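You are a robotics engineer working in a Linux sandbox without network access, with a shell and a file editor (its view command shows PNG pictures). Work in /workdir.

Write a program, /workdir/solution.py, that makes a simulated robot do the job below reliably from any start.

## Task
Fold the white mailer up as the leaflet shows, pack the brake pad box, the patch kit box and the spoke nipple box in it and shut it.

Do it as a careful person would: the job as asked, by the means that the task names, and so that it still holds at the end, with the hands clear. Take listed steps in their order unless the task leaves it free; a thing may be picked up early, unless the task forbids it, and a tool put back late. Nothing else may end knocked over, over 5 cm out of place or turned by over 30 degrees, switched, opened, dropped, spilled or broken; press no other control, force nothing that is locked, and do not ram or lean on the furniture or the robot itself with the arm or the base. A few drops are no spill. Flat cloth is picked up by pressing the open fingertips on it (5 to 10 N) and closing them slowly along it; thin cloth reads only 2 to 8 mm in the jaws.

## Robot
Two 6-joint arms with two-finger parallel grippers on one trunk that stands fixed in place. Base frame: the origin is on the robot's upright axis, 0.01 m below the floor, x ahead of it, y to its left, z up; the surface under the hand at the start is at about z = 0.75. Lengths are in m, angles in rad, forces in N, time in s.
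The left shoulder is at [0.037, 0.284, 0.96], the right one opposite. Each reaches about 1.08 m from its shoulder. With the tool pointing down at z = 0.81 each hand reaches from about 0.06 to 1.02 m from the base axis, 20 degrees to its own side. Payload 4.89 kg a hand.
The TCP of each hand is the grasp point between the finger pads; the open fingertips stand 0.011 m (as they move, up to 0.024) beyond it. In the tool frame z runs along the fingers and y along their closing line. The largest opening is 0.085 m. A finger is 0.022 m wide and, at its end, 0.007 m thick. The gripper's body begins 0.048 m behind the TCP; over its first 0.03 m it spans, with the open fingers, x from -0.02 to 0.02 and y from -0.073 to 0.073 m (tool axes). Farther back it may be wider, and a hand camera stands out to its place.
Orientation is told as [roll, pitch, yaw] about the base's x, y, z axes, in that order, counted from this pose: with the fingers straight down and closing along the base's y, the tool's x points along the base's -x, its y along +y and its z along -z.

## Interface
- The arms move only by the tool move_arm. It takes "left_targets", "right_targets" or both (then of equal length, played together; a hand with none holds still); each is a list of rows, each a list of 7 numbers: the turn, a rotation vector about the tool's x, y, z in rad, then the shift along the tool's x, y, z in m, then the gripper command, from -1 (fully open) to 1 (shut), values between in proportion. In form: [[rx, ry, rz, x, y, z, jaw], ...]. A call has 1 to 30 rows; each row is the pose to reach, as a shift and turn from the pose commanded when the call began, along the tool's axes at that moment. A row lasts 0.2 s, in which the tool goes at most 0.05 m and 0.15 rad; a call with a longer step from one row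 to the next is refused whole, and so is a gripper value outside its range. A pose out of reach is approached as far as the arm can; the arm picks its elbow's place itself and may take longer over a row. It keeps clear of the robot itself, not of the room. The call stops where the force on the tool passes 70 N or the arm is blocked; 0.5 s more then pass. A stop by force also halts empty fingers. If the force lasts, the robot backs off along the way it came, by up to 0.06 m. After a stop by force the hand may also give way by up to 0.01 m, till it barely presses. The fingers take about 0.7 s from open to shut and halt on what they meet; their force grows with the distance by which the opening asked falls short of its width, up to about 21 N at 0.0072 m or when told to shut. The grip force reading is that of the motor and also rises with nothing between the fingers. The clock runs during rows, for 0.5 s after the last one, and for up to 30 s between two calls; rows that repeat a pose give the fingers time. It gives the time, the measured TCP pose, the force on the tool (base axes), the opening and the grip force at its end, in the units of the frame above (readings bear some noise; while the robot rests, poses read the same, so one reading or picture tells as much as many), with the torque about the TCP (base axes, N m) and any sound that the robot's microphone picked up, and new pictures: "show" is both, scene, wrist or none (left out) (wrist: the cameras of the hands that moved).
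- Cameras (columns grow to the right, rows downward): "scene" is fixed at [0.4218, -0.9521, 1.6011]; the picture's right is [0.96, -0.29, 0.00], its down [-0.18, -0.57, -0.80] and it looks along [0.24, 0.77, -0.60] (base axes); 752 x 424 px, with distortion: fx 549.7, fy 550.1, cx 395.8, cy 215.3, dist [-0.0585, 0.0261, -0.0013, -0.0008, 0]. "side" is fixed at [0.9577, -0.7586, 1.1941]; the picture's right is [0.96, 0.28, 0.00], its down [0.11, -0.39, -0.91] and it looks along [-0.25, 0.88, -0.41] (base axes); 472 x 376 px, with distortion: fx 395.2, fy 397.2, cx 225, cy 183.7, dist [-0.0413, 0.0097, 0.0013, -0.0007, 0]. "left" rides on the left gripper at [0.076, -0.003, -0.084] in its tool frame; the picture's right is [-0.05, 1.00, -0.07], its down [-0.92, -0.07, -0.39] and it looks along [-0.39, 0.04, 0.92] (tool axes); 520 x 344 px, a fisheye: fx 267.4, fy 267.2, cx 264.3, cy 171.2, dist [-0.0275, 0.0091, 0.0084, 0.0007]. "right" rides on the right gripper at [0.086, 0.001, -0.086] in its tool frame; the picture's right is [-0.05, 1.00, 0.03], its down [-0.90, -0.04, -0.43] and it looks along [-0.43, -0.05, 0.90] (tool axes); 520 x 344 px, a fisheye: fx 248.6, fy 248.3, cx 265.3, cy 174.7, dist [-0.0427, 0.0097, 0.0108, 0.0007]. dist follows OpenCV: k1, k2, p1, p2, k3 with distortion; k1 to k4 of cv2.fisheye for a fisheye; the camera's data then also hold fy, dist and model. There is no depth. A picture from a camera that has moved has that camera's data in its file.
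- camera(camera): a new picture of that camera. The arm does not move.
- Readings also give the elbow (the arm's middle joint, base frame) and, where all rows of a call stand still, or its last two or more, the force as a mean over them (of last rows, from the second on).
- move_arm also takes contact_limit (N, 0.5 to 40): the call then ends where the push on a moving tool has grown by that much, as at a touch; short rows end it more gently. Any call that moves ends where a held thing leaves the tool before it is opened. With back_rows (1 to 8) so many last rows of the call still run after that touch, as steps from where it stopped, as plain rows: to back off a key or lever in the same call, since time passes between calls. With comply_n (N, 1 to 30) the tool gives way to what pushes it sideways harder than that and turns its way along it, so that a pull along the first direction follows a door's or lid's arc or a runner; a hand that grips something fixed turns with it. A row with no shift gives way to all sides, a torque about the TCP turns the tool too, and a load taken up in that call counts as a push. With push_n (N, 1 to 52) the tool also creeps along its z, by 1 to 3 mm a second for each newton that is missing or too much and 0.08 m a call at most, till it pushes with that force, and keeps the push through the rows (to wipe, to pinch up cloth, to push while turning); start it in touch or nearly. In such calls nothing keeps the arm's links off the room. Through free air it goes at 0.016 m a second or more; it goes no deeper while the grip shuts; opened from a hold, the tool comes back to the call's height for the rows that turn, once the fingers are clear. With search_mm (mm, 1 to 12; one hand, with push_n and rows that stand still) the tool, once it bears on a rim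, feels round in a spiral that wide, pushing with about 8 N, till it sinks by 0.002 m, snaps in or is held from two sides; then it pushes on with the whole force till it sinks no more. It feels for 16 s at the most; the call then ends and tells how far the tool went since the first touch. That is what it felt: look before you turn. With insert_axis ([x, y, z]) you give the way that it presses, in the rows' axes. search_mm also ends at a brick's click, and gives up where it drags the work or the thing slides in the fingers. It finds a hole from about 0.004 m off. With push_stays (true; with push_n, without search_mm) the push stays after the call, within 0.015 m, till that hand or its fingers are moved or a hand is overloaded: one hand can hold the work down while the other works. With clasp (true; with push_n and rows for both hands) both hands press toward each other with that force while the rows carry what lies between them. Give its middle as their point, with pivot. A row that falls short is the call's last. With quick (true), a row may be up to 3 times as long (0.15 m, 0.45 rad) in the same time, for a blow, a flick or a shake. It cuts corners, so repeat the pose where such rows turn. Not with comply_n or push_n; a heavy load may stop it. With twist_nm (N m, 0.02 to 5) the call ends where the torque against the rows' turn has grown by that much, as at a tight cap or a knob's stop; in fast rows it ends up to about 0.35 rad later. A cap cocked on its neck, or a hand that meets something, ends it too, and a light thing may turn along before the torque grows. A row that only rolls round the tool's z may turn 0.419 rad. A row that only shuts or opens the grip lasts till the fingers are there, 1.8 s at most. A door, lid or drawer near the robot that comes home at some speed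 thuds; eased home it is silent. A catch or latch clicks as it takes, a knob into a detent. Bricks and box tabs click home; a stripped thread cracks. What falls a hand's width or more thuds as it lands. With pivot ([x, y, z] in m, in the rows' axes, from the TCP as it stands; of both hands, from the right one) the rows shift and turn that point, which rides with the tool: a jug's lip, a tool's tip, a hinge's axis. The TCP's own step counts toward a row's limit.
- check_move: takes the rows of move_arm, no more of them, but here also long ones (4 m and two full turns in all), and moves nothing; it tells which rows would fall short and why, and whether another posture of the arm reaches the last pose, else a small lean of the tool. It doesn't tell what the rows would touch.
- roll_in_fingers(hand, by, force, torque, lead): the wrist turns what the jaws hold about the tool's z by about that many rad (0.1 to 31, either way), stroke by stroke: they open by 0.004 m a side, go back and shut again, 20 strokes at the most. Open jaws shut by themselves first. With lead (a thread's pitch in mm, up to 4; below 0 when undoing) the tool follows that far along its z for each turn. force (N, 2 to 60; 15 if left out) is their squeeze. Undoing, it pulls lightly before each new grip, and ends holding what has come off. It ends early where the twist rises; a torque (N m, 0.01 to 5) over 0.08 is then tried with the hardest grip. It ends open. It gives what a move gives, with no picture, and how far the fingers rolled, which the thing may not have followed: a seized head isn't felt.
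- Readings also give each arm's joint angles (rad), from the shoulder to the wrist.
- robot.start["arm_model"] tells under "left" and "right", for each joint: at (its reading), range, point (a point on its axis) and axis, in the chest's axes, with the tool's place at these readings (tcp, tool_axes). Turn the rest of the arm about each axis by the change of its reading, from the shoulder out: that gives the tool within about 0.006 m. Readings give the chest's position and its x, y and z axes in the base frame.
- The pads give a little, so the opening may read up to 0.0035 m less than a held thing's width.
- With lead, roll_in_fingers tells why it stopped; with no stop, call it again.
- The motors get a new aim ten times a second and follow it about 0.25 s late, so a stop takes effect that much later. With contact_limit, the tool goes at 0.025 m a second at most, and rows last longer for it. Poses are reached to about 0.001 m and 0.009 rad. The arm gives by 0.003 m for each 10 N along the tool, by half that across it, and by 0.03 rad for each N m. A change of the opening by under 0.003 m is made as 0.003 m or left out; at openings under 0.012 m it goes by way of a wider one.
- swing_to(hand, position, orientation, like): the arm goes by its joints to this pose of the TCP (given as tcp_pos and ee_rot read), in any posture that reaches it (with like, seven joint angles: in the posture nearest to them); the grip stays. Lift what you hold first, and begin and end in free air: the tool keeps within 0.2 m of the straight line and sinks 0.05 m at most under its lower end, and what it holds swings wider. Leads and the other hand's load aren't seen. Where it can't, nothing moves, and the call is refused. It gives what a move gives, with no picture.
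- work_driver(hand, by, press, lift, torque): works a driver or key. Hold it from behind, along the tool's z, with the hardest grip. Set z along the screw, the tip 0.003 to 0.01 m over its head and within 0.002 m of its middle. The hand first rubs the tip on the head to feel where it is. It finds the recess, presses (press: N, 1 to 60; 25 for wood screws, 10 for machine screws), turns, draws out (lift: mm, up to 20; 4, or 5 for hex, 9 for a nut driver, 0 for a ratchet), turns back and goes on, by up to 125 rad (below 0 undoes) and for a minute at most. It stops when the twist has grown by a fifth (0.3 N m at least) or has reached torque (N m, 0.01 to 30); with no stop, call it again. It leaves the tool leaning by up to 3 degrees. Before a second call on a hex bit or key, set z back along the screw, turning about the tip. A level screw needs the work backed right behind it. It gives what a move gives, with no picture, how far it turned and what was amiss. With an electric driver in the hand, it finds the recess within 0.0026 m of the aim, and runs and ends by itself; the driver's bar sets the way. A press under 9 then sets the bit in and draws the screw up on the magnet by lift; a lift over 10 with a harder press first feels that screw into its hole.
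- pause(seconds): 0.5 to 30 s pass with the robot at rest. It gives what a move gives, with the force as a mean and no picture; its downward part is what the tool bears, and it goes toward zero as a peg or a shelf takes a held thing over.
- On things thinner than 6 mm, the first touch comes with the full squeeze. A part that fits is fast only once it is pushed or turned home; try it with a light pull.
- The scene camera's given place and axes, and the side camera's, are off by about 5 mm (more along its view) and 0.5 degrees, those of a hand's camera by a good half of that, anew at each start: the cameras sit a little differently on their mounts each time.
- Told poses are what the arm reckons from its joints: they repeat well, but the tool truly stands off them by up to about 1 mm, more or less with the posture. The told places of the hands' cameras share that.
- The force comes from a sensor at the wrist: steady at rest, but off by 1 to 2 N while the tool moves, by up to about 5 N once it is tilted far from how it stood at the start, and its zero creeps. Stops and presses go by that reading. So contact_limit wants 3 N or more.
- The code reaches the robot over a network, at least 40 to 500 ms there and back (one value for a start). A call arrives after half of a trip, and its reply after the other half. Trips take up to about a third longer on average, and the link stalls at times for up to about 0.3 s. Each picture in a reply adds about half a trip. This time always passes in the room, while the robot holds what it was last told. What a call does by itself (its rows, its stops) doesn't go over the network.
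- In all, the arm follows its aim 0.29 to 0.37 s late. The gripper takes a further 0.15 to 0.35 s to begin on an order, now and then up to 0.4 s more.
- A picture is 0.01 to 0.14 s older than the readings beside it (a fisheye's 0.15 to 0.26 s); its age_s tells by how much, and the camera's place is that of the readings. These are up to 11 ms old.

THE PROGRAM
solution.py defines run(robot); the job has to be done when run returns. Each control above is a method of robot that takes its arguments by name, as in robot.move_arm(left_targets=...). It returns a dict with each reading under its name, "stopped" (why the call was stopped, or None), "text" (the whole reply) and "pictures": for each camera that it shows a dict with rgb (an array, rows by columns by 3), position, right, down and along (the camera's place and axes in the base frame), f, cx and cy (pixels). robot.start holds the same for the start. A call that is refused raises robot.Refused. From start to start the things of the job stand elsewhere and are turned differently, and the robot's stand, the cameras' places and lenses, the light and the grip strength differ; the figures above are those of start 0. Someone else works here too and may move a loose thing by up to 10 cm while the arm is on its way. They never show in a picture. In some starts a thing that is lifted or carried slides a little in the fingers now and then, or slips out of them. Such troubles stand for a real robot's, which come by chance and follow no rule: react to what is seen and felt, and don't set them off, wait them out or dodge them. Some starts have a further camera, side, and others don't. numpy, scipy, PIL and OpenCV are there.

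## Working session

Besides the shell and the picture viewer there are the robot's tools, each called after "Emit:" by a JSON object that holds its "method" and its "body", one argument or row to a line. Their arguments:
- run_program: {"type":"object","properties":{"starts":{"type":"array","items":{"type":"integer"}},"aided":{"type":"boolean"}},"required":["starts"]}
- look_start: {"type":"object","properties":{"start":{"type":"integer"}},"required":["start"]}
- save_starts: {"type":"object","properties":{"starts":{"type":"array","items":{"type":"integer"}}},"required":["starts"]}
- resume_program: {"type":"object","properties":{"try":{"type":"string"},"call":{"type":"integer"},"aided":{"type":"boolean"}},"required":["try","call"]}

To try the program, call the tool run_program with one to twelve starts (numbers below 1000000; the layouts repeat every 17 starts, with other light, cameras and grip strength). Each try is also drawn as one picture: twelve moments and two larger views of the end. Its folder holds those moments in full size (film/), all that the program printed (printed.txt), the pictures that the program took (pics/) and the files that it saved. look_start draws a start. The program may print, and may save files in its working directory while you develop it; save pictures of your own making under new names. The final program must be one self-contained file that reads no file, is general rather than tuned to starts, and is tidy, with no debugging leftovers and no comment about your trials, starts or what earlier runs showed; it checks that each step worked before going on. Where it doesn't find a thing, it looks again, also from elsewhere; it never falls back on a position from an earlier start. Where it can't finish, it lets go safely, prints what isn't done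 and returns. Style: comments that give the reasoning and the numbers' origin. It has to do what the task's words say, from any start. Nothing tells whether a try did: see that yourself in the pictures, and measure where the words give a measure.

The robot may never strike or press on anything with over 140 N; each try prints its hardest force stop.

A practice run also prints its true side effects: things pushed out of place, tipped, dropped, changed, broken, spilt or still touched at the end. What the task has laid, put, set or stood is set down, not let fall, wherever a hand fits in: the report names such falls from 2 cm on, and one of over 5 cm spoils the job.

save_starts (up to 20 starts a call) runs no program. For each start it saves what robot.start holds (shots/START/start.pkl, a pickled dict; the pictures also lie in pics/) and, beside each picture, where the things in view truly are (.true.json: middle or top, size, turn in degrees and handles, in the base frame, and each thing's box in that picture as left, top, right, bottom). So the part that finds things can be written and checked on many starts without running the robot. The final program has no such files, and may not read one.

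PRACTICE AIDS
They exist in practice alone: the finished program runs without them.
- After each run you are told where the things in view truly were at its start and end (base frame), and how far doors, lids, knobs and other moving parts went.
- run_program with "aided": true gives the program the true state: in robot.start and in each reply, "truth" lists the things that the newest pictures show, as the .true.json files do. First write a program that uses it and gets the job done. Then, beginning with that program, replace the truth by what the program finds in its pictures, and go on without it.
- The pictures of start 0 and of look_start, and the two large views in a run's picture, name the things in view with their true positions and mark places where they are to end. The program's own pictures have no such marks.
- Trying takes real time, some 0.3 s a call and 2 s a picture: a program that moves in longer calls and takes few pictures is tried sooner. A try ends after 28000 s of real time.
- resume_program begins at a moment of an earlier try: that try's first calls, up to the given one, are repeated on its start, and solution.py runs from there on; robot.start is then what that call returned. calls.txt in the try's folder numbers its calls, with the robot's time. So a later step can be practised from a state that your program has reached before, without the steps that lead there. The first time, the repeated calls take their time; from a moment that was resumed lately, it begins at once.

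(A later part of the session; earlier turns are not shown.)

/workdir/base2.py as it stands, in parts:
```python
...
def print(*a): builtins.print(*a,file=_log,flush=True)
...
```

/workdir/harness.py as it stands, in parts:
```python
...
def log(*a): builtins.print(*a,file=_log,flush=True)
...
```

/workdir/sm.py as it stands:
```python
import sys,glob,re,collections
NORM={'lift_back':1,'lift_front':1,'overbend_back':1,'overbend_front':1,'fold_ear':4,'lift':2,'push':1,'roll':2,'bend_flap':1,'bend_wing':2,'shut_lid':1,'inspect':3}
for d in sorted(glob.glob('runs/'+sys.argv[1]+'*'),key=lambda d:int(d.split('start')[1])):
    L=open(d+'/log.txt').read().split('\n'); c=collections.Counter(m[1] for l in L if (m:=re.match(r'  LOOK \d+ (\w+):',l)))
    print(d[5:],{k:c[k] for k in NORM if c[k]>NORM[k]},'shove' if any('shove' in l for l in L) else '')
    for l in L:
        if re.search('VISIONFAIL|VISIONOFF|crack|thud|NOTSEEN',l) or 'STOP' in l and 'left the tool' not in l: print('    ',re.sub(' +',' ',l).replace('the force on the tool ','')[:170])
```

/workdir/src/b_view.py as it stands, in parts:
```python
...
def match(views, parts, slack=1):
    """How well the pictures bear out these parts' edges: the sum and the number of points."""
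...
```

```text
truly, parts that move: white mailer left front ear turns from 90 (shut) to 0 (open) degrees: -0 at the start, -19.6 to 160.7 on the way, 89.5 at the end; white mailer left outer wall turns from 90 (shut) to 0 (open) degrees: -0 at the start, -1.3 to 90.3 on the way, 89.6 at the end; white mailer front wall turns from 90 (shut) to 0 (open) degrees: 0 at the start, 0 to 145.1 on the way, 89.5 at the end; white mailer left wall top turns from 90 (shut) to 0 (open) degrees: 0 at the start, -0.6 to 95.7 on the way, 93.1 at the end; white mailer left inner wall turns from 90 (shut) to 0 (open) degrees: 0 at the start, 0 to 110.9 on the way, 86.3 at the end; white mailer right inner wall turns from 90 (shut) to 0 (open) degrees: 0 at the start, 0 to 109.7 on the way, 86.4 at the end; white mailer right wall top turns from 90 (shut) to 0 (open) degrees: 0 at the start, 0 to 98.9 on the way, 93 at the end; white mailer left back ear turns from 90 (shut) to 0 (open) degrees: 0 at the start, -24.8 to 153.7 on the way, 89.5 at the end
The mailer is folded, packed and shut.

start 907896: the program ran to its end; ended at 1086 s after 478 calls; force stops 0; side effects: none; picture: runs/078_start907896/film.png
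truly, at the start (base frame, m): white mailer middle [0.602, -0.002, 0.74], turned -80.0 degrees; brake pad box middle [0.603, 0.356, 0.747], turned -73.0 degrees; white mailer inside top [0.606, -0.002, 0.742], turned -80.0 degrees; patch kit box middle [0.648, -0.321, 0.747], turned -107.0 degrees; spoke nipple box middle [0.747, -0.316, 0.747], turned -96.0 degrees; white mailer left back ear middle [0.669, 0.126, 0.74], turned to 0.0 degrees (shut 90.0, open 0.0); white mailer left inner wall middle [0.569, 0.192, 0.74], turned to 0.0 degrees (shut 90.0, open 0.0); white mailer left wall top middle [0.575, 0.157, 0.74], turned to 0.0 degrees (shut 90.0, open 0.0); white mailer left lid wing middle [0.758, 0.132, 0.74], turned to 0.0 degrees (shut 90.0, open 0.0); white mailer left outer wall middle [0.581, 0.122, 0.74], turned to -0.0 degrees (shut 90.0, open 0.0); white mailer right inner wall middle [0.635, -0.197, 0.74], turned to 0.0 degrees (shut 90.0, open 0.0); white mailer back wall middle [0.69, 0.012, 0.74], turned to -0.0 degrees (shut 90.0, open 0.0); white mailer left front ear middle [0.496, 0.096, 0.74], turned to -0.0 degrees (shut 90.0, open 0.0); white mailer lid middle [0.776, 0.027, 0.74], turned to -0.0 degrees (shut 90.0, open 0.0); white mailer right wall top middle [0.629, -0.162, 0.74], turned to 0.0 degrees (shut 90.0, open 0.0); white mailer right outer wall middle [0.623, -0.127, 0.74], turned to -0.0 degrees (shut 90.0, open 0.0)
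truly, at the end (base frame, m): white mailer middle [0.608, -0.001, 0.74], turned -90.0 degrees; brake pad box middle [0.611, 0.05, 0.75], turned 0.0 degrees; white mailer inside top [0.612, -0.001, 0.742], turned -90.0 degrees; patch kit box middle [0.61, -0.053, 0.75], turned -179.0 degrees; spoke nipple box middle [0.611, -0.001, 0.75], turned -180.0 degrees; white mailer left wall top middle [0.607, 0.089, 0.805], turned to 89.8 degrees (shut 90.0, open 0.0); white mailer right wall top middle [0.608, -0.091, 0.805], turned to 93.5 degrees (shut 90.0, open 0.0); white mailer left front ear middle [0.576, 0.089, 0.772], turned to 89.5 degrees (shut 90.0, open 0.0); white mailer right front ear middle [0.576, -0.091, 0.772], turned to 89.5 degrees (shut 90.0, open 0.0); white mailer left outer wall middle [0.607, 0.092, 0.773], turned to 89.6 degrees (shut 90.0, open 0.0); white mailer right outer wall middle [0.608, -0.095, 0.773], turned to 89.6 degrees (shut 90.0, open 0.0); white mailer left lid wing middle [0.609, 0.081, 0.779], turned to 89.1 degrees (shut 90.0, open 0.0); white mailer right lid wing middle [0.609, -0.083, 0.779], turned to 89.4 degrees (shut 90.0, open 0.0); white mailer left inner wall middle [0.607, 0.085, 0.773], turned to 89.5 degrees (shut 90.0, open 0.0); white mailer right inner wall middle [0.608, -0.088, 0.773], turned to 85.9 degrees (shut 90.0, open 0.0); white mailer left back ear middle [0.638, 0.089, 0.771], turned to 89.5 degrees (shut 90.0, open 0.0)
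truly, parts that move: white mailer left back ear turns from 90 (shut) to 0 (open) degrees: 0 at the start, -36.7 to 154.1 on the way, 89.5 at the end; white mailer left inner wall turns from 90 (shut) to 0 (open) degrees: 0 at the start, 0 to 101.7 on the way, 89.5 at the end; white mailer left wall top turns from 90 (shut) to 0 (open) degrees: 0 at the start, 0 to 99.2 on the way, 89.8 at the end; white mailer left lid wing turns from 90 (shut) to 0 (open) degrees: 0 at the start, -0.1 to 166.7 on the way, 89.1 at the end; white mailer left outer wall turns from 90 (shut) to 0 (open) degrees: -0 at the start, -0 to 90.4 on the way, 89.6 at the end; white mailer right inner wall turns from 90 (shut) to 0 (open) degrees: 0 at the start, 0 to 109.5 on the way, 85.9 at the end; white mailer back wall turns from 90 (shut) to 0 (open) degrees: -0 at the start, -0 to 91.2 on the way, 91.1 at the end; white mailer left front ear turns from 90 (shut) to 0 (open) degrees: -0 at the start, -22.2 to 160.4 on the way, 89.5 at the end
The mailer is folded, packed and shut.

start 587063: the program ran to its end; ended at 1084 s after 493 calls; force stops 0; side effects: none; picture: runs/078_start587063/film.png
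truly, at the start (base frame, m): white mailer middle [0.648, 0.001, 0.74], turned -100.0 degrees; brake pad box middle [0.713, 0.372, 0.747], turned -127.0 degrees; white mailer inside top [0.652, 0.0, 0.742], turned -100.0 degrees; patch kit box middle [0.642, -0.34, 0.747], turned -108.0 degrees; spoke nipple box middle [0.78, -0.285, 0.747], turned -105.0 degrees; white mailer left front ear middle [0.583, 0.13, 0.74], turned to -0.0 degrees (shut 90.0, open 0.0); white mailer left wall top middle [0.677, 0.16, 0.74], turned to 0.0 degrees (shut 90.0, open 0.0); white mailer left outer wall middle [0.671, 0.125, 0.74], turned to -0.0 degrees (shut 90.0, open 0.0); white mailer left inner wall middle [0.683, 0.195, 0.74], turned to 0.0 degrees (shut 90.0, open 0.0); white mailer front wall middle [0.561, 0.017, 0.74], turned to 0.0 degrees (shut 90.0, open 0.0); white mailer right inner wall middle [0.613, -0.193, 0.74], turned to 0.0 degrees (shut 90.0, open 0.0); white mailer left back ear middle [0.755, 0.098, 0.74], turned to 0.0 degrees (shut 90.0, open 0.0); white mailer right wall top middle [0.619, -0.158, 0.74], turned to 0.0 degrees (shut 90.0, open 0.0); white mailer right front ear middle [0.541, -0.096, 0.74], turned to -0.0 degrees (shut 90.0, open 0.0); white mailer back wall middle [0.736, -0.015, 0.74], turned to -0.0 degrees (shut 90.0, open 0.0); white mailer right outer wall middle [0.625, -0.123, 0.74], turned to -0.0 degrees (shut 90.0, open 0.0)
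truly, at the end (base frame, m): white mailer middle [0.656, 0.001, 0.74], turned -89.0 degrees; brake pad box middle [0.657, 0.051, 0.75], turned -179.0 degrees; white mailer inside top [0.66, 0.001, 0.742], turned -89.0 degrees; patch kit box middle [0.662, -0.051, 0.75], turned -179.0 degrees; spoke nipple box middle [0.66, 0.001, 0.75], turned -179.0 degrees; white mailer left wall top middle [0.655, 0.091, 0.805], turned to 90.8 degrees (shut 90.0, open 0.0); white mailer right wall top middle [0.658, -0.089, 0.805], turned to 92.8 degrees (shut 90.0, open 0.0); white mailer left front ear middle [0.623, 0.09, 0.772], turned to 89.5 degrees (shut 90.0, open 0.0); white mailer left outer wall middle [0.655, 0.094, 0.773], turned to 89.6 degrees (shut 90.0, open 0.0); white mailer right front ear middle [0.626, -0.09, 0.772], turned to 89.5 degrees (shut 90.0, open 0.0); white mailer left lid wing middle [0.656, 0.083, 0.779], turned to 89.1 degrees (shut 90.0, open 0.0); white mailer right outer wall middle [0.658, -0.093, 0.773], turned to 89.6 degrees (shut 90.0, open 0.0); white mailer right lid wing middle [0.659, -0.081, 0.779], turned to 89.2 degrees (shut 90.0, open 0.0); white mailer left inner wall middle [0.655, 0.087, 0.773], turned to 88.6 degrees (shut 90.0, open 0.0); white mailer right inner wall middle [0.658, -0.085, 0.773], turned to 86.6 degrees (shut 90.0, open 0.0); white mailer left back ear middle [0.685, 0.092, 0.771], turned to 89.5 degrees (shut 90.0, open 0.0)
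truly, parts that move: white mailer left front ear turns from 90 (shut) to 0 (open) degrees: -0 at the start, -20.4 to 160.2 on the way, 89.5 at the end; white mailer left wall top turns from 90 (shut) to 0 (open) degrees: 0 at the start, -0.6 to 97.8 on the way, 90.8 at the end; white mailer left outer wall turns from 90 (shut) to 0 (open) degrees: -0 at the start, -0.4 to 90.4 on the way, 89.6 at the end; white mailer left inner wall turns from 90 (shut) to 0 (open) degrees: 0 at the start, 0 to 109.3 on the way, 88.6 at the end; white mailer front wall turns from 90 (shut) to 0 (open) degrees: 0 at the start, 0 to 145.4 on the way, 89.2 at the end; white mailer right inner wall turns from 90 (shut) to 0 (open) degrees: 0 at the start, 0 to 109.1 on the way, 86.6 at the end; white mailer left back ear turns from 90 (shut) to 0 (open) degrees: 0 at the start, -27.9 to 155.3 on the way, 89.5 at the end; white mailer right wall top turns from 90 (shut) to 0 (open) degrees: 0 at the start, 0 to 99.2 on the way, 92.8 at the end
The mailer is folded, packed and shut.

start 898585: the program ran to its end; ended at 1004 s after 545 calls; force stops 0; side effects: none; picture: runs/078_start898585/film.png
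truly, at the start (base frame, m): white mailer middle [0.6, -0.004, 0.748], turned -99.0 degrees; brake pad box middle [0.582, 0.326, 0.754], turned -140.0 degrees; white mailer inside top [0.604, -0.005, 0.749], turned -99.0 degrees; patch kit box middle [0.609, -0.322, 0.754], turned -90.0 degrees; spoke nipple box middle [0.726, -0.36, 0.754], turned -88.0 degrees; white mailer left inner wall middle [0.631, 0.191, 0.748], turned to 0.0 degrees (shut 90.0, open 0.0); white mailer left wall top middle [0.625, 0.156, 0.748], turned to 0.0 degrees (shut 90.0, open 0.0); white mailer left front ear middle [0.531, 0.123, 0.748], turned to -0.0 degrees (shut 90.0, open 0.0); white mailer left outer wall middle [0.62, 0.121, 0.748], turned to -0.0 degrees (shut 90.0, open 0.0); white mailer left back ear middle [0.705, 0.096, 0.748], turned to 0.0 degrees (shut 90.0, open 0.0); white mailer right inner wall middle [0.57, -0.199, 0.748], turned to 0.0 degrees (shut 90.0, open 0.0); white mailer front wall middle [0.513, 0.01, 0.748], turned to 0.0 degrees (shut 90.0, open 0.0); white mailer right wall top middle [0.576, -0.164, 0.748], turned to 0.0 degrees (shut 90.0, open 0.0); white mailer right back ear middle [0.669, -0.131, 0.748], turned to 0.0 degrees (shut 90.0, open 0.0); white mailer right outer wall middle [0.581, -0.128, 0.748], turned to -0.0 degrees (shut 90.0, open 0.0); white mailer right lid wing middle [0.759, -0.136, 0.748], turned to 0.0 degrees (shut 90.0, open 0.0)
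truly, at the end (base frame, m): white mailer middle [0.614, -0.005, 0.748], turned -89.0 degrees; brake pad box middle [0.617, 0.047, 0.757], turned -179.0 degrees; white mailer inside top [0.618, -0.005, 0.749], turned -89.0 degrees; patch kit box middle [0.619, -0.056, 0.757], turned -179.0 degrees; spoke nipple box middle [0.617, -0.004, 0.757], turned -179.0 degrees; white mailer left wall top middle [0.612, 0.085, 0.813], turned to 93.1 degrees (shut 90.0, open 0.0); white mailer right wall top middle [0.616, -0.095, 0.813], turned to 93.1 degrees (shut 90.0, open 0.0); white mailer left front ear middle [0.58, 0.085, 0.779], turned to 89.5 degrees (shut 90.0, open 0.0); white mailer left outer wall middle [0.612, 0.089, 0.781], turned to 89.6 degrees (shut 90.0, open 0.0); white mailer right front ear middle [0.584, -0.096, 0.779], turned to 89.5 degrees (shut 90.0, open 0.0); white mailer left lid wing middle [0.613, 0.077, 0.787], turned to 91.6 degrees (shut 90.0, open 0.0); white mailer right outer wall middle [0.616, -0.098, 0.781], turned to 89.6 degrees (shut 90.0, open 0.0); white mailer left inner wall middle [0.612, 0.082, 0.781], turned to 86.3 degrees (shut 90.0, open 0.0); white mailer right lid wing middle [0.617, -0.087, 0.787], turned to 89.1 degrees (shut 90.0, open 0.0); white mailer right inner wall middle [0.616, -0.091, 0.781], turned to 86.3 degrees (shut 90.0, open 0.0); white mailer left back ear middle [0.643, 0.086, 0.779], turned to 89.5 degrees (shut 90.0, open 0.0)
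truly, parts that move: white mailer left inner wall turns from 90 (shut) to 0 (open) degrees: 0 at the start, 0 to 100 on the way, 86.3 at the end; white mailer left wall top turns from 90 (shut) to 0 (open) degrees: 0 at the start, -0.7 to 97.2 on the way, 93.1 at the end; white mailer left front ear turns from 90 (shut) to 0 (open) degrees: -0 at the start, -17.9 to 159 on the way, 89.5 at the end; white mailer left outer wall turns from 90 (shut) to 0 (open) degrees: -0 at the start, -0.3 to 90.3 on the way, 89.6 at the end; white mailer left back ear turns from 90 (shut) to 0 (open) degrees: 0 at the start, -27.9 to 155.3 on the way, 89.5 at the end; white mailer right inner wall turns from 90 (shut) to 0 (open) degrees: 0 at the start, 0 to 108.9 on the way, 86.3 at the end; white mailer front wall turns from 90 (shut) to 0 (open) degrees: 0 at the start, 0 to 144.4 on the way, 89.3 at the end; white mailer right wall top turns from 90 (shut) to 0 (open) degrees: 0 at the start, 0 to 99.2 on the way, 93.1 at the end
The mailer is folded, packed and shut.

start 488369: the program ran to its end; ended at 963 s after 488 calls; force stops 0; side effects: none; picture: runs/078_start488369/film.png
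truly, at the start (base frame, m): white mailer middle [0.377, 0.022, 0.742], turned -54.0 degrees; brake pad box middle [0.361, 0.431, 0.749], turned -29.0 degrees; white mailer inside top [0.38, 0.024, 0.744], turned -54.0 degrees; patch kit box middle [0.435, -0.257, 0.749], turned -90.0 degrees; spoke nipple box middle [0.528, -0.222, 0.749], turned -95.0 degrees; white mailer right inner wall middle [0.492, -0.138, 0.742], turned to 0.0 degrees (shut 90.0, open 0.0); white mailer right wall top middle [0.472, -0.109, 0.742], turned to 0.0 degrees (shut 90.0, open 0.0); white mailer right outer wall middle [0.451, -0.08, 0.742], turned to -0.0 degrees (shut 90.0, open 0.0); white mailer right back ear middle [0.515, -0.02, 0.742], turned to 0.0 degrees (shut 90.0, open 0.0); white mailer tuck flap middle [0.588, 0.174, 0.742], turned to -0.0 degrees (shut 90.0, open 0.0); white mailer right front ear middle [0.373, -0.123, 0.742], turned to -0.0 degrees (shut 90.0, open 0.0); white mailer left lid wing middle [0.458, 0.211, 0.742], turned to 0.0 degrees (shut 90.0, open 0.0); white mailer right lid wing middle [0.582, 0.039, 0.742], turned to 0.0 degrees (shut 90.0, open 0.0); white mailer lid middle [0.52, 0.125, 0.742], turned to -0.0 degrees (shut 90.0, open 0.0); orange t-shirt middle [0.664, -0.486, 0.771], its own corners (two of the hem, then the upper outer ends) [[0.586, -0.468, 0.742], [0.654, -0.515, 0.745], [0.655, -0.572, 0.742], [0.606, -0.399, 0.742]], the middle of its top edge [0.763, -0.507, 0.75], 18% lying open; mailer leaflet middle [0.832, 0.045, 0.873], turned -102.0 degrees
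truly, at the end (base frame, m): white mailer middle [0.534, 0.085, 0.742], turned -87.0 degrees; brake pad box middle [0.534, 0.137, 0.752], turned 3.0 degrees; white mailer inside top [0.538, 0.085, 0.744], turned -87.0 degrees; patch kit box middle [0.542, 0.032, 0.752], turned -177.0 degrees; spoke nipple box middle [0.537, 0.085, 0.752], turned -176.0 degrees; white mailer left wall top middle [0.529, 0.175, 0.807], turned to 93.5 degrees (shut 90.0, open 0.0); white mailer right wall top middle [0.539, -0.005, 0.807], turned to 92.8 degrees (shut 90.0, open 0.0); white mailer right front ear middle [0.508, -0.007, 0.774], turned to 89.5 degrees (shut 90.0, open 0.0); white mailer left outer wall middle [0.529, 0.178, 0.775], turned to 89.6 degrees (shut 90.0, open 0.0); white mailer left front ear middle [0.497, 0.173, 0.774], turned to 89.5 degrees (shut 90.0, open 0.0); white mailer right outer wall middle [0.54, -0.009, 0.775], turned to 89.6 degrees (shut 90.0, open 0.0); white mailer left lid wing middle [0.531, 0.167, 0.781], turned to 89.1 degrees (shut 90.0, open 0.0); white mailer right lid wing middle [0.54, 0.003, 0.781], turned to 89.1 degrees (shut 90.0, open 0.0); white mailer left inner wall middle [0.529, 0.171, 0.775], turned to 85.8 degrees (shut 90.0, open 0.0); white mailer right inner wall middle [0.539, -0.002, 0.775], turned to 86.6 degrees (shut 90.0, open 0.0); white mailer left back ear middle [0.56, 0.176, 0.773], turned to 89.5 degrees (shut 90.0, open 0.0)
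truly, parts that move: white mailer right inner wall turns from 90 (shut) to 0 (open) degrees: 0 at the start, 0 to 100.8 on the way, 86.6 at the end; white mailer right wall top turns from 90 (shut) to 0 (open) degrees: 0 at the start, -0.7 to 98.9 on the way, 92.8 at the end; white mailer right outer wall turns from 90 (shut) to 0 (open) degrees: -0 at the start, -4.8 to 90.4 on the way, 89.6 at the end; white mailer right back ear turns from 90 (shut) to 0 (open) degrees: 0 at the start, -14.7 to 156.2 on the way, 89.5 at the end; white mailer tuck flap turns from 90 (shut) to 0 (open) degrees: -0 at the start, -1.7 to 117.4 on the way, 88.4 at the end; white mailer right front ear turns from 90 (shut) to 0 (open) degrees: -0 at the start, -13 to 160.8 on the way, 89.5 at the end; white mailer left lid wing turns from 90 (shut) to 0 (open) degrees: 0 at the start, -0.3 to 163.6 on the way, 89.1 at the end; white mailer right lid wing turns from 90 (shut) to 0 (open) degrees: 0 at the start, -1.5 to 165.7 on the way, 89.1 at the end
The mailer is folded, packed and shut.

start 473880: the program ran to its end; ended at 991 s after 496 calls; force stops 0; side effects: none; picture: runs/078_start473880/film.png
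truly, at the start (base frame, m): white mailer middle [0.646, -0.029, 0.745], turned -109.0 degrees; brake pad box middle [0.636, 0.342, 0.752], turned 27.0 degrees; white mailer inside top [0.65, -0.031, 0.746], turned -109.0 degrees; patch kit box middle [0.664, -0.325, 0.751], turned -103.0 degrees; spoke nipple box middle [0.771, -0.307, 0.752], turned -95.0 degrees; white mailer left front ear middle [0.602, 0.108, 0.745], turned to -0.0 degrees (shut 90.0, open 0.0); white mailer left inner wall middle [0.712, 0.157, 0.745], turned to 0.0 degrees (shut 90.0, open 0.0); white mailer left wall top middle [0.7, 0.123, 0.745], turned to 0.0 degrees (shut 90.0, open 0.0); white mailer left outer wall middle [0.688, 0.09, 0.745], turned to -0.0 degrees (shut 90.0, open 0.0); white mailer front wall middle [0.563, 0.0, 0.745], turned to 0.0 degrees (shut 90.0, open 0.0); white mailer left back ear middle [0.767, 0.05, 0.745], turned to 0.0 degrees (shut 90.0, open 0.0); white mailer right inner wall middle [0.58, -0.215, 0.745], turned to 0.0 degrees (shut 90.0, open 0.0); white mailer right wall top middle [0.592, -0.182, 0.745], turned to 0.0 degrees (shut 90.0, open 0.0); white mailer right back ear middle [0.69, -0.167, 0.745], turned to 0.0 degrees (shut 90.0, open 0.0); white mailer right outer wall middle [0.604, -0.148, 0.745], turned to -0.0 degrees (shut 90.0, open 0.0); white mailer right lid wing middle [0.777, -0.188, 0.745], turned to 0.0 degrees (shut 90.0, open 0.0)
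truly, at the end (base frame, m): white mailer middle [0.655, -0.011, 0.745], turned -89.0 degrees; brake pad box middle [0.657, 0.041, 0.755], turned 1.0 degrees; white mailer inside top [0.659, -0.011, 0.746], turned -89.0 degrees; patch kit box middle [0.659, -0.063, 0.754], turned -179.0 degrees; spoke nipple box middle [0.657, -0.011, 0.755], turned -178.0 degrees; white mailer left wall top middle [0.653, 0.08, 0.81], turned to 90.1 degrees (shut 90.0, open 0.0); white mailer right wall top middle [0.657, -0.101, 0.81], turned to 93.0 degrees (shut 90.0, open 0.0); white mailer right front ear middle [0.625, -0.101, 0.776], turned to 89.5 degrees (shut 90.0, open 0.0); white mailer left outer wall middle [0.653, 0.083, 0.778], turned to 89.6 degrees (shut 90.0, open 0.0); white mailer left front ear middle [0.621, 0.079, 0.776], turned to 89.5 degrees (shut 90.0, open 0.0); white mailer right outer wall middle [0.657, -0.104, 0.778], turned to 89.6 degrees (shut 90.0, open 0.0); white mailer left lid wing middle [0.654, 0.072, 0.784], turned to 89.1 degrees (shut 90.0, open 0.0); white mailer right lid wing middle [0.658, -0.093, 0.784], turned to 89.5 degrees (shut 90.0, open 0.0); white mailer left inner wall middle [0.653, 0.076, 0.778], turned to 89.3 degrees (shut 90.0, open 0.0); white mailer right inner wall middle [0.657, -0.097, 0.778], turned to 86.4 degrees (shut 90.0, open 0.0); white mailer left back ear middle [0.684, 0.08, 0.776], turned to 89.5 degrees (shut 90.0, open 0.0)
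truly, parts that move: white mailer left front ear turns from 90 (shut) to 0 (open) degrees: -0 at the start, -24.3 to 161.7 on the way, 89.5 at the end; white mailer left inner wall turns from 90 (shut) to 0 (open) degrees: 0 at the start, 0 to 109.3 on the way, 89.3 at the end; white mailer left wall top turns from 90 (shut) to 0 (open) degrees: 0 at the start, -0.7 to 98.6 on the way, 90.1 at the end; white mailer left outer wall turns from 90 (shut) to 0 (open) degrees: -0 at the start, -0 to 90.3 on the way, 89.6 at the end; white mailer front wall turns from 90 (shut) to 0 (open) degrees: 0 at the start, 0 to 146.7 on the way, 89.2 at the end; white mailer left back ear turns from 90 (shut) to 0 (open) degrees: 0 at the start, -27.8 to 156.4 on the way, 89.5 at the end; white mailer right inner wall turns from 90 (shut) to 0 (open) degrees: 0 at the start, 0 to 108.4 on the way, 86.4 at the end; white mailer right wall top turns from 90 (shut) to 0 (open) degrees: 0 at the start, 0 to 99.3 on the way, 93 at the end
The mailer is folded, packed and shut.

start 170006: the program ran to its end; ended at 933 s after 484 calls; force stops 0; side effects: none; picture: runs/078_start170006/film.png
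truly, at the start (base frame, m): white mailer middle [0.734, 0.07, 0.74], turned -107.0 degrees; brake pad box middle [0.689, 0.392, 0.747], turned -142.0 degrees; white mailer inside top [0.738, 0.069, 0.742], turned -107.0 degrees; patch kit box middle [0.754, -0.305, 0.747], turned -79.0 degrees; spoke nipple box middle [0.828, -0.284, 0.747], turned -69.0 degrees; white mailer right inner wall middle [0.677, -0.118, 0.74], turned to 0.0 degrees (shut 90.0, open 0.0); white mailer left front ear middle [0.684, 0.206, 0.74], turned to -0.0 degrees (shut 90.0, open 0.0); white mailer right wall top middle [0.687, -0.085, 0.74], turned to 0.0 degrees (shut 90.0, open 0.0); white mailer front wall middle [0.649, 0.096, 0.74], turned to 0.0 degrees (shut 90.0, open 0.0); white mailer right outer wall middle [0.698, -0.05, 0.74], turned to -0.0 degrees (shut 90.0, open 0.0); white mailer right front ear middle [0.617, -0.014, 0.74], turned to -0.0 degrees (shut 90.0, open 0.0); white mailer left outer wall middle [0.771, 0.191, 0.74], turned to -0.0 degrees (shut 90.0, open 0.0); white mailer left wall top middle [0.781, 0.225, 0.74], turned to 0.0 degrees (shut 90.0, open 0.0); white mailer right back ear middle [0.785, -0.065, 0.74], turned to 0.0 degrees (shut 90.0, open 0.0); white mailer left inner wall middle [0.791, 0.259, 0.74], turned to 0.0 degrees (shut 90.0, open 0.0); white mailer left back ear middle [0.852, 0.155, 0.74], turned to 0.0 degrees (shut 90.0, open 0.0)
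truly, at the end (base frame, m): white mailer middle [0.747, -0.012, 0.74], turned -92.0 degrees; brake pad box middle [0.752, 0.041, 0.75], turned 177.0 degrees; white mailer inside top [0.751, -0.012, 0.742], turned -92.0 degrees; patch kit box middle [0.748, -0.064, 0.75], turned 177.0 degrees; spoke nipple box middle [0.75, -0.012, 0.75], turned 178.0 degrees; white mailer right wall top middle [0.744, -0.102, 0.806], turned to 88.8 degrees (shut 90.0, open 0.0); white mailer left wall top middle [0.75, 0.078, 0.805], turned to 90.9 degrees (shut 90.0, open 0.0); white mailer left front ear middle [0.718, 0.079, 0.772], turned to 89.5 degrees (shut 90.0, open 0.0); white mailer right outer wall middle [0.744, -0.106, 0.773], turned to 89.6 degrees (shut 90.0, open 0.0); white mailer right front ear middle [0.712, -0.101, 0.772], turned to 89.5 degrees (shut 90.0, open 0.0); white mailer left outer wall middle [0.75, 0.081, 0.773], turned to 89.6 degrees (shut 90.0, open 0.0); white mailer right lid wing middle [0.745, -0.094, 0.779], turned to 89.2 degrees (shut 90.0, open 0.0); white mailer left lid wing middle [0.75, 0.07, 0.779], turned to 89.1 degrees (shut 90.0, open 0.0); white mailer right inner wall middle [0.744, -0.098, 0.774], turned to 90.6 degrees (shut 90.0, open 0.0); white mailer left inner wall middle [0.749, 0.074, 0.773], turned to 88.4 degrees (shut 90.0, open 0.0); white mailer right back ear middle [0.775, -0.103, 0.771], turned to 89.5 degrees (shut 90.0, open 0.0)
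truly, parts that move: white mailer right inner wall turns from 90 (shut) to 0 (open) degrees: 0 at the start, 0 to 109.9 on the way, 90.6 at the end; white mailer left front ear turns from 90 (shut) to 0 (open) degrees: -0 at the start, -20.6 to 161.8 on the way, 89.5 at the end; white mailer right wall top turns from 90 (shut) to 0 (open) degrees: 0 at the start, 0 to 99 on the way, 88.8 at the end; white mailer front wall turns from 90 (shut) to 0 (open) degrees: 0 at the start, 0 to 145.4 on the way, 89.2 at the end; white mailer right outer wall turns from 90 (shut) to 0 (open) degrees: -0 at the start, -0 to 90.4 on the way, 89.6 at the end; white mailer right front ear turns from 90 (shut) to 0 (open) degrees: -0 at the start, -20.6 to 161 on the way, 89.5 at the end; white mailer left outer wall turns from 90 (shut) to 0 (open) degrees: -0 at the start, -0.8 to 90.4 on the way, 89.6 at the end; white mailer left wall top turns from 90 (shut) to 0 (open) degrees: 0 at the start, -0.7 to 98.5 on the way, 90.9 at the end
The mailer is folded, packed and shut.

start 340014: the program ran to its end; ended at 933 s after 472 calls; force stops 0; side effects: none; picture: runs/078_start340014/film.png
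truly, at the start (base frame, m): white mailer middle [0.733, -0.02, 0.749], turned -94.0 degrees; brake pad box middle [0.799, 0.28, 0.757], turned 174.0 degrees; white mailer inside top [0.737, -0.02, 0.751], turned -94.0 degrees; patch kit box middle [0.801, -0.29, 0.756], turned -120.0 degrees; spoke nipple box middle [0.881, -0.245, 0.755], turned -109.0 degrees; white mailer right inner wall middle [0.719, -0.217, 0.749], turned to 0.0 degrees (shut 90.0, open 0.0); white mailer left front ear middle [0.654, 0.101, 0.749], turned to -0.0 degrees (shut 90.0, open 0.0); white mailer right wall top middle [0.721, -0.182, 0.749], turned to 0.0 degrees (shut 90.0, open 0.0); white mailer right outer wall middle [0.724, -0.146, 0.749], turned to -0.0 degrees (shut 90.0, open 0.0); white mailer front wall middle [0.645, -0.014, 0.749], turned to 0.0 degrees (shut 90.0, open 0.0); white mailer right front ear middle [0.637, -0.128, 0.749], turned to -0.0 degrees (shut 90.0, open 0.0); white mailer left wall top middle [0.745, 0.141, 0.749], turned to 0.0 degrees (shut 90.0, open 0.0); white mailer left outer wall middle [0.742, 0.105, 0.749], turned to -0.0 degrees (shut 90.0, open 0.0); white mailer left inner wall middle [0.748, 0.176, 0.749], turned to 0.0 degrees (shut 90.0, open 0.0); white mailer right back ear middle [0.812, -0.141, 0.749], turned to 0.0 degrees (shut 90.0, open 0.0); white mailer right lid wing middle [0.902, -0.139, 0.749], turned to 0.0 degrees (shut 90.0, open 0.0)
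truly, at the end (base frame, m): white mailer middle [0.744, 0.001, 0.749], turned -90.0 degrees; brake pad box middle [0.747, 0.051, 0.76], turned 180.0 degrees; white mailer inside top [0.748, 0.001, 0.751], turned -90.0 degrees; patch kit box middle [0.746, -0.049, 0.759], turned 180.0 degrees; spoke nipple box middle [0.748, 0.0, 0.758], turned -179.0 degrees; white mailer left wall top middle [0.744, 0.091, 0.815], turned to 84.3 degrees (shut 90.0, open 0.0); white mailer right wall top middle [0.744, -0.089, 0.815], turned to 89.8 degrees (shut 90.0, open 0.0); white mailer left front ear middle [0.712, 0.091, 0.781], turned to 89.5 degrees (shut 90.0, open 0.0); white mailer left outer wall middle [0.744, 0.094, 0.782], turned to 89.6 degrees (shut 90.0, open 0.0); white mailer right front ear middle [0.712, -0.089, 0.781], turned to 89.5 degrees (shut 90.0, open 0.0); white mailer left lid wing middle [0.745, 0.083, 0.788], turned to 89.1 degrees (shut 90.0, open 0.0); white mailer right outer wall middle [0.744, -0.093, 0.782], turned to 89.6 degrees (shut 90.0, open 0.0); white mailer left inner wall middle [0.744, 0.087, 0.783], turned to 95.0 degrees (shut 90.0, open 0.0); white mailer right lid wing middle [0.745, -0.081, 0.788], turned to 89.1 degrees (shut 90.0, open 0.0); white mailer right inner wall middle [0.744, -0.085, 0.783], turned to 89.6 degrees (shut 90.0, open 0.0); white mailer left back ear middle [0.775, 0.091, 0.78], turned to 89.5 degrees (shut 90.0, open 0.0)
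truly, parts that move: white mailer right inner wall turns from 90 (shut) to 0 (open) degrees: 0 at the start, 0 to 105.4 on the way, 89.6 at the end; white mailer left front ear turns from 90 (shut) to 0 (open) degrees: -0 at the start, -14.4 to 162 on the way, 89.5 at the end; white mailer right wall top turns from 90 (shut) to 0 (open) degrees: 0 at the start, 0 to 99.2 on the way, 89.8 at the end; white mailer right outer wall turns from 90 (shut) to 0 (open) degrees: -0 at the start, -0 to 90.2 on the way, 89.6 at the end; white mailer front wall turns from 90 (shut) to 0 (open) degrees: 0 at the start, 0 to 143.3 on the way, 89.3 at the end; white mailer right front ear turns from 90 (shut) to 0 (open) degrees: -0 at the start, -14.4 to 160.8 on the way, 89.5 at the end; white mailer left wall top turns from 90 (shut) to 0 (open) degrees: 0 at the start, -0.7 to 98 on the way, 84.3 at the end; white mailer left outer wall turns from 90 (shut) to 0 (open) degrees: -0 at the start, -0.9 to 90.4 on the way, 89.6 at the end
The mailer is folded, packed and shut.

start 510009: the program ran to its end; ended at 905 s after 459 calls; force stops 0; side effects: none; picture: runs/078_start510009/film.png
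truly, at the start (base frame, m): white mailer middle [0.372, -0.033, 0.742], turned -94.0 degrees; brake pad box middle [0.349, 0.379, 0.749], turned 102.0 degrees; white mailer inside top [0.376, -0.033, 0.744], turned -94.0 degrees; patch kit box middle [0.448, -0.253, 0.749], turned -88.0 degrees; spoke nipple box middle [0.556, -0.275, 0.749], turned -67.0 degrees; white mailer left lid wing middle [0.556, 0.059, 0.742], turned to 0.0 degrees (shut 90.0, open 0.0); orange t-shirt middle [0.665, -0.503, 0.771], its own corners (two of the hem, then the upper outer ends) [[0.586, -0.488, 0.743], [0.656, -0.532, 0.746], [0.659, -0.589, 0.742], [0.603, -0.418, 0.742]], the middle of its top edge [0.765, -0.52, 0.75], 18% lying open; white mailer left back ear middle [0.468, 0.075, 0.742], turned to 0.0 degrees (shut 90.0, open 0.0); white mailer left wall top middle [0.385, 0.129, 0.742], turned to 0.0 degrees (shut 90.0, open 0.0); white mailer left inner wall middle [0.387, 0.164, 0.742], turned to 0.0 degrees (shut 90.0, open 0.0); white mailer lid middle [0.548, -0.047, 0.742], turned to -0.0 degrees (shut 90.0, open 0.0); white mailer left outer wall middle [0.382, 0.093, 0.742], turned to -0.0 degrees (shut 90.0, open 0.0); mailer leaflet middle [0.816, 0.109, 0.874], turned -100.0 degrees; white mailer back wall middle [0.461, -0.04, 0.742], turned to -0.0 degrees (shut 90.0, open 0.0); white mailer tuck flap middle [0.631, -0.053, 0.742], turned to -0.0 degrees (shut 90.0, open 0.0); white mailer right lid wing middle [0.54, -0.152, 0.742], turned to 0.0 degrees (shut 90.0, open 0.0)
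truly, at the end (base frame, m): white mailer middle [0.514, 0.051, 0.742], turned -88.0 degrees; brake pad box middle [0.513, 0.102, 0.752], turned -178.0 degrees; white mailer inside top [0.518, 0.051, 0.744], turned -88.0 degrees; patch kit box middle [0.518, 0.0, 0.752], turned -179.0 degrees; spoke nipple box middle [0.516, 0.052, 0.752], turned -178.0 degrees; white mailer left wall top middle [0.511, 0.141, 0.807], turned to 93.7 degrees (shut 90.0, open 0.0); white mailer right wall top middle [0.516, -0.039, 0.807], turned to 93.5 degrees (shut 90.0, open 0.0); white mailer right front ear middle [0.484, -0.04, 0.774], turned to 89.5 degrees (shut 90.0, open 0.0); white mailer right outer wall middle [0.516, -0.043, 0.775], turned to 89.6 degrees (shut 90.0, open 0.0); white mailer left outer wall middle [0.511, 0.144, 0.775], turned to 89.6 degrees (shut 90.0, open 0.0); white mailer left front ear middle [0.48, 0.14, 0.774], turned to 89.5 degrees (shut 90.0, open 0.0); white mailer right lid wing middle [0.517, -0.031, 0.781], turned to 89.1 degrees (shut 90.0, open 0.0); white mailer left lid wing middle [0.513, 0.133, 0.781], turned to 89.1 degrees (shut 90.0, open 0.0); white mailer right inner wall middle [0.516, -0.035, 0.775], turned to 85.9 degrees (shut 90.0, open 0.0); white mailer left inner wall middle [0.512, 0.137, 0.775], turned to 85.7 degrees (shut 90.0, open 0.0); white mailer left back ear middle [0.542, 0.142, 0.773], turned to 89.5 degrees (shut 90.0, open 0.0)
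truly, parts that move: white mailer left lid wing turns from 90 (shut) to 0 (open) degrees: 0 at the start, 0 to 164.3 on the way, 89.1 at the end; white mailer left back ear turns from 90 (shut) to 0 (open) degrees: 0 at the start, -36.5 to 156.9 on the way, 89.5 at the end; white mailer left wall top turns from 90 (shut) to 0 (open) degrees: 0 at the start, -0.7 to 98.9 on the way, 93.7 at the end; white mailer left inner wall turns from 90 (shut) to 0 (open) degrees: 0 at the start, 0 to 101.5 on the way, 85.7 at the end; white mailer lid turns from 90 (shut) to 0 (open) degrees: -0 at the start, -58.8 to 91.2 on the way, 91.2 at the end; white mailer left outer wall turns from 90 (shut) to 0 (open) degrees: -0 at the start, -0.3 to 90.4 on the way, 89.6 at the end; white mailer back wall turns from 90 (shut) to 0 (open) degrees: -0 at the start, -0 to 91.2 on the way, 91.1 at the end; white mailer tuck flap turns from 90 (shut) to 0 (open) degrees: -0 at the start, -0.5 to 118.8 on the way, 88.4 at the end
The mailer is folded, packed and shut.

start 680012: the program ran to its end; ended at 927 s after 475 calls; force stops 0; side effects: none; picture: runs/078_start680012/film.png
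truly, at the start (base frame, m): white mailer middle [0.605, -0.047, 0.75], turned -55.0 degrees; brake pad box middle [0.591, 0.289, 0.756], turned -69.0 degrees; white mailer inside top [0.608, -0.045, 0.752], turned -55.0 degrees; patch kit box middle [0.621, -0.3, 0.757], turned -94.0 degrees; spoke nipple box middle [0.767, -0.333, 0.757], turned -90.0 degrees; white mailer right front ear middle [0.598, -0.192, 0.75], turned to -0.0 degrees (shut 90.0, open 0.0); white mailer left back ear middle [0.611, 0.097, 0.75], turned to 0.0 degrees (shut 90.0, open 0.0); white mailer left inner wall middle [0.492, 0.115, 0.75], turned to 0.0 degrees (shut 90.0, open 0.0); white mailer left lid wing middle [0.689, 0.141, 0.75], turned to 0.0 degrees (shut 90.0, open 0.0); white mailer front wall middle [0.532, -0.098, 0.75], turned to 0.0 degrees (shut 90.0, open 0.0); white mailer left wall top middle [0.512, 0.086, 0.75], turned to 0.0 degrees (shut 90.0, open 0.0); white mailer right wall top middle [0.697, -0.18, 0.75], turned to 0.0 degrees (shut 90.0, open 0.0); white mailer right outer wall middle [0.676, -0.151, 0.75], turned to -0.0 degrees (shut 90.0, open 0.0); white mailer right inner wall middle [0.717, -0.209, 0.75], turned to 0.0 degrees (shut 90.0, open 0.0); white mailer left outer wall middle [0.533, 0.056, 0.75], turned to -0.0 degrees (shut 90.0, open 0.0); white mailer back wall middle [0.678, 0.004, 0.75], turned to -0.0 degrees (shut 90.0, open 0.0)
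truly, at the end (base frame, m): white mailer middle [0.609, -0.011, 0.75], turned -90.0 degrees; brake pad box middle [0.611, 0.039, 0.759], turned 0.0 degrees; white mailer inside top [0.613, -0.011, 0.752], turned -90.0 degrees; patch kit box middle [0.612, -0.061, 0.76], turned 180.0 degrees; spoke nipple box middle [0.612, -0.011, 0.76], turned 180.0 degrees; white mailer left wall top middle [0.609, 0.08, 0.816], turned to 89.6 degrees (shut 90.0, open 0.0); white mailer right wall top middle [0.609, -0.101, 0.816], turned to 89.8 degrees (shut 90.0, open 0.0); white mailer left front ear middle [0.578, 0.08, 0.782], turned to 89.5 degrees (shut 90.0, open 0.0); white mailer left outer wall middle [0.609, 0.083, 0.783], turned to 89.6 degrees (shut 90.0, open 0.0); white mailer right front ear middle [0.577, -0.101, 0.782], turned to 89.5 degrees (shut 90.0, open 0.0); white mailer right outer wall middle [0.609, -0.104, 0.783], turned to 89.6 degrees (shut 90.0, open 0.0); white mailer left lid wing middle [0.611, 0.072, 0.789], turned to 89.1 degrees (shut 90.0, open 0.0); white mailer left inner wall middle [0.609, 0.076, 0.784], turned to 89.8 degrees (shut 90.0, open 0.0); white mailer right lid wing middle [0.61, -0.093, 0.789], turned to 89.1 degrees (shut 90.0, open 0.0); white mailer right inner wall middle [0.609, -0.097, 0.784], turned to 89.6 degrees (shut 90.0, open 0.0); white mailer left back ear middle [0.64, 0.079, 0.781], turned to 89.5 degrees (shut 90.0, open 0.0)
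truly, parts that move: white mailer right front ear turns from 90 (shut) to 0 (open) degrees: -0 at the start, -18.6 to 162 on the way, 89.5 at the end; white mailer left back ear turns from 90 (shut) to 0 (open) degrees: 0 at the start, -32.6 to 155.5 on the way, 89.5 at the end; white mailer left inner wall turns from 90 (shut) to 0 (open) degrees: 0 at the start, 0 to 109.5 on the way, 89.8 at the end; white mailer left lid wing turns from 90 (shut) to 0 (open) degrees: 0 at the start, -0.7 to 162.9 on the way, 89.1 at the end; white mailer front wall turns from 90 (shut) to 0 (open) degrees: 0 at the start, 0 to 144.7 on the way, 89.5 at the end; white mailer left wall top turns from 90 (shut) to 0 (open) degrees: 0 at the start, 0 to 98.6 on the way, 89.6 at the end; white mailer right wall top turns from 90 (shut) to 0 (open) degrees: 0 at the start, -0.7 to 99.1 on the way, 89.8 at the end; white mailer right outer wall turns from 90 (shut) to 0 (open) degrees: -0 at the start, -0.5 to 90.3 on the way, 89.6 at the end
The mailer is folded, packed and shut.
```

```bash
cd /workdir
python3 sm.py 078 | cut -c1-220; for d in runs/078_*; do echo -n "${d#runs/078_start}: clicks "; grep -E "roll_side|seat_side" $d/log.txt | grep -o click | wc -l | tr '\n' ' '; echo -n "other sounds: "; grep -v -E "roll_side|seat_side" $d/log.txt | grep -E "click|thud|crack" | awk '{printf "%s%s:%s ",$1,$2,$NF}'; python3 - <<EOF
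import re,numpy as np
b=[]
for l in open('$d/log.txt'):
    m=re.match(r'\[(\d+)\|\d+\] (\w+):\d+ .*?F\[(.*?)\]',l)
    if m and m[2]!='pin': b.append((round(np.linalg.norm([float(x) for x in m[3].split()])),m[2]))
print(' maxF',sorted(b)[-2:])
EOF
done; grep -E "roll_side|seat_side" runs/078_start340014/log.txt | sed 's/  */ /g' | cut -c1-140
```

```text
078_start170006 {'bend_wing': 4} 
078_start202954 {'bend_wing': 4} 
      SPOT 82 patch [ -97.2 -274.9 60.3 60.6 41.7] ERR[ 6.3 2.9 -0.5 -14.4 -3.3] VISIONOFF
078_start340014 {'bend_wing': 4} 
078_start400941 {'bend_wing': 4} 
078_start473880 {'bend_wing': 4} 
078_start474454 {'bend_wing': 4} 
078_start488369 {'push': 2, 'bend_wing': 4, 'inspect': 4} shove
078_start510009 {'bend_wing': 4} 
      SPOT 81 spoke [ 208.5 -223.6 -63.1 50.6 39.7] ERR[ 9. 4.5 -0.1 -1.4 1.7] VISIONOFF
078_start587063 {'bend_wing': 4} 
078_start680012 {'bend_wing': 4} 
      SPOT 336 spoke [ 171.7 -321.4 -89.4 51.8 40.7] ERR[ 9.8 -0.7 0.1 -1.2 1.7] VISIONOFF
078_start898585 {'bend_wing': 4, 'inspect': 4} shove
078_start907896 {'bend_wing': 4} 
      SPOT 81 spoke [ 102.1 -336.4 75. 53.4 37.9] ERR[11.5 -1.4 0.1 -0.6 -1.1] VISIONOFF
170006: clicks 4 other sounds:  maxF [(23, 'overbend_back'), (32, 'lift_front')]
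202954: clicks 4 other sounds:  maxF [(19, 'seat_side'), (31, 'lift_front')]
340014: clicks 4 other sounds:  maxF [(27, 'overbend_back'), (31, 'lift_front')]
400941: clicks 4 other sounds:  maxF [(28, 'overbend_back'), (31, 'lift_front')]
473880: clicks 4 other sounds:  maxF [(22, 'seat_side'), (32, 'lift_front')]
474454: clicks 4 other sounds:  maxF [(25, 'overbend_back'), (30, 'lift_front')]
488369: clicks 4 other sounds:  maxF [(27, 'overbend_back'), (31, 'lift_front')]
510009: clicks 4 other sounds:  maxF [(23, 'seat_side'), (30, 'lift_front')]
587063: clicks 4 other sounds:  maxF [(24, 'overbend_back'), (30, 'lift_front')]
680012: clicks 4 other sounds:  maxF [(24, 'overbend_back'), (32, 'lift_front')]
898585: clicks 4 other sounds:  maxF [(23, 'overbend_back'), (31, 'lift_front')]
907896: clicks 4 other sounds:  maxF [(20, 'seat_side'), (32, 'lift_front')]
[169|399] roll_side:1159 l[ -3.7 243.5 58.4] F[-0.3 0.1 0.1] g52.0/0 B=83 lO=39 
[170|405] roll_side:1160 l[-2.9 74.5 73.1] F[-0.7 -0.5 2.1] g52.0/1 lbE=90 lO=90 lT=75 lI=12 
[171|410] roll_side:1164 l[-3.3 84.4 13.3] F[ 0.5 -1.9 0.9] g38.0/1 B=86 lT=98 lI=62 
[172|415] roll_side:1165 l[-3. 89.8 13.9] F[-0.4 -2.3 -0.2] g9.2/6 lT=71 lI=109 
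[173|422] roll_side:1166 l[-3. 89.8 13.9] F[-0.6 -2.2 -0.3] g9.2/7 
[174|424] roll_side:1168 l[-3. 89.8 14.8] F[ 0. -0.3 -0.2] g30.0/0 lT=76 lI=103 
[175|425] roll_side:1173 l[-3.5 89.9 94.4] F[ 0.3 -0.2 -0.7] g30.0/0 
[176|427] seat_side:1179 l[-2.3 87.3 80. ] F[-0.2 0.1 0.3] g0.0/32 
[177|430] seat_side:1181 l[-2.6 86.3 68.1] F[-4.1 -0.5 17.4] g0.0/29 lT=85 lI=95 click, click 
[191|453] roll_side:1159 r[ -2.6 -243. 59.6] F[0.8 0.4 0.8] g52.4/0 
[192|459] roll_side:1160 r[ -2.3 -74.8 73.9] F[0.5 1.7 2.6] g52.4/1 rbE=90 rO=90 rT=73 rI=12 
[193|463] roll_side:1164 r[ -2.5 -84.2 13.8] F[0.3 3.2 2.2] g38.0/0 rT=99 rI=60 
[194|469] roll_side:1165 r[ -2. -90. 14.7] F[ 0.6 0.5 -0.9] g9.6/3 rT=75 rI=105 
[195|471] roll_side:1166 r[ -2.1 -90.1 14.4] F[ 0.4 0.8 -0.7] g9.2/38 
[196|473] roll_side:1168 r[ -2.1 -89.8 14.8] F[-0.1 1. 0.4] g30.0/0 rT=79 rI=100 
[197|474] roll_side:1173 r[ -2.8 -90. 94.6] F[ 0.7 0.9 -0.6] g30.0/0 
[198|476] seat_side:1179 r[ -2.9 -86.9 80.7] F[ 0.3 -0. 0.9] g0.0/31 
[199|480] seat_side:1181 r[ -2.5 -86.2 66.7] F[-4.4 1.1 17.9] g0.0/31 rT=90 rI=91 click, click 
```

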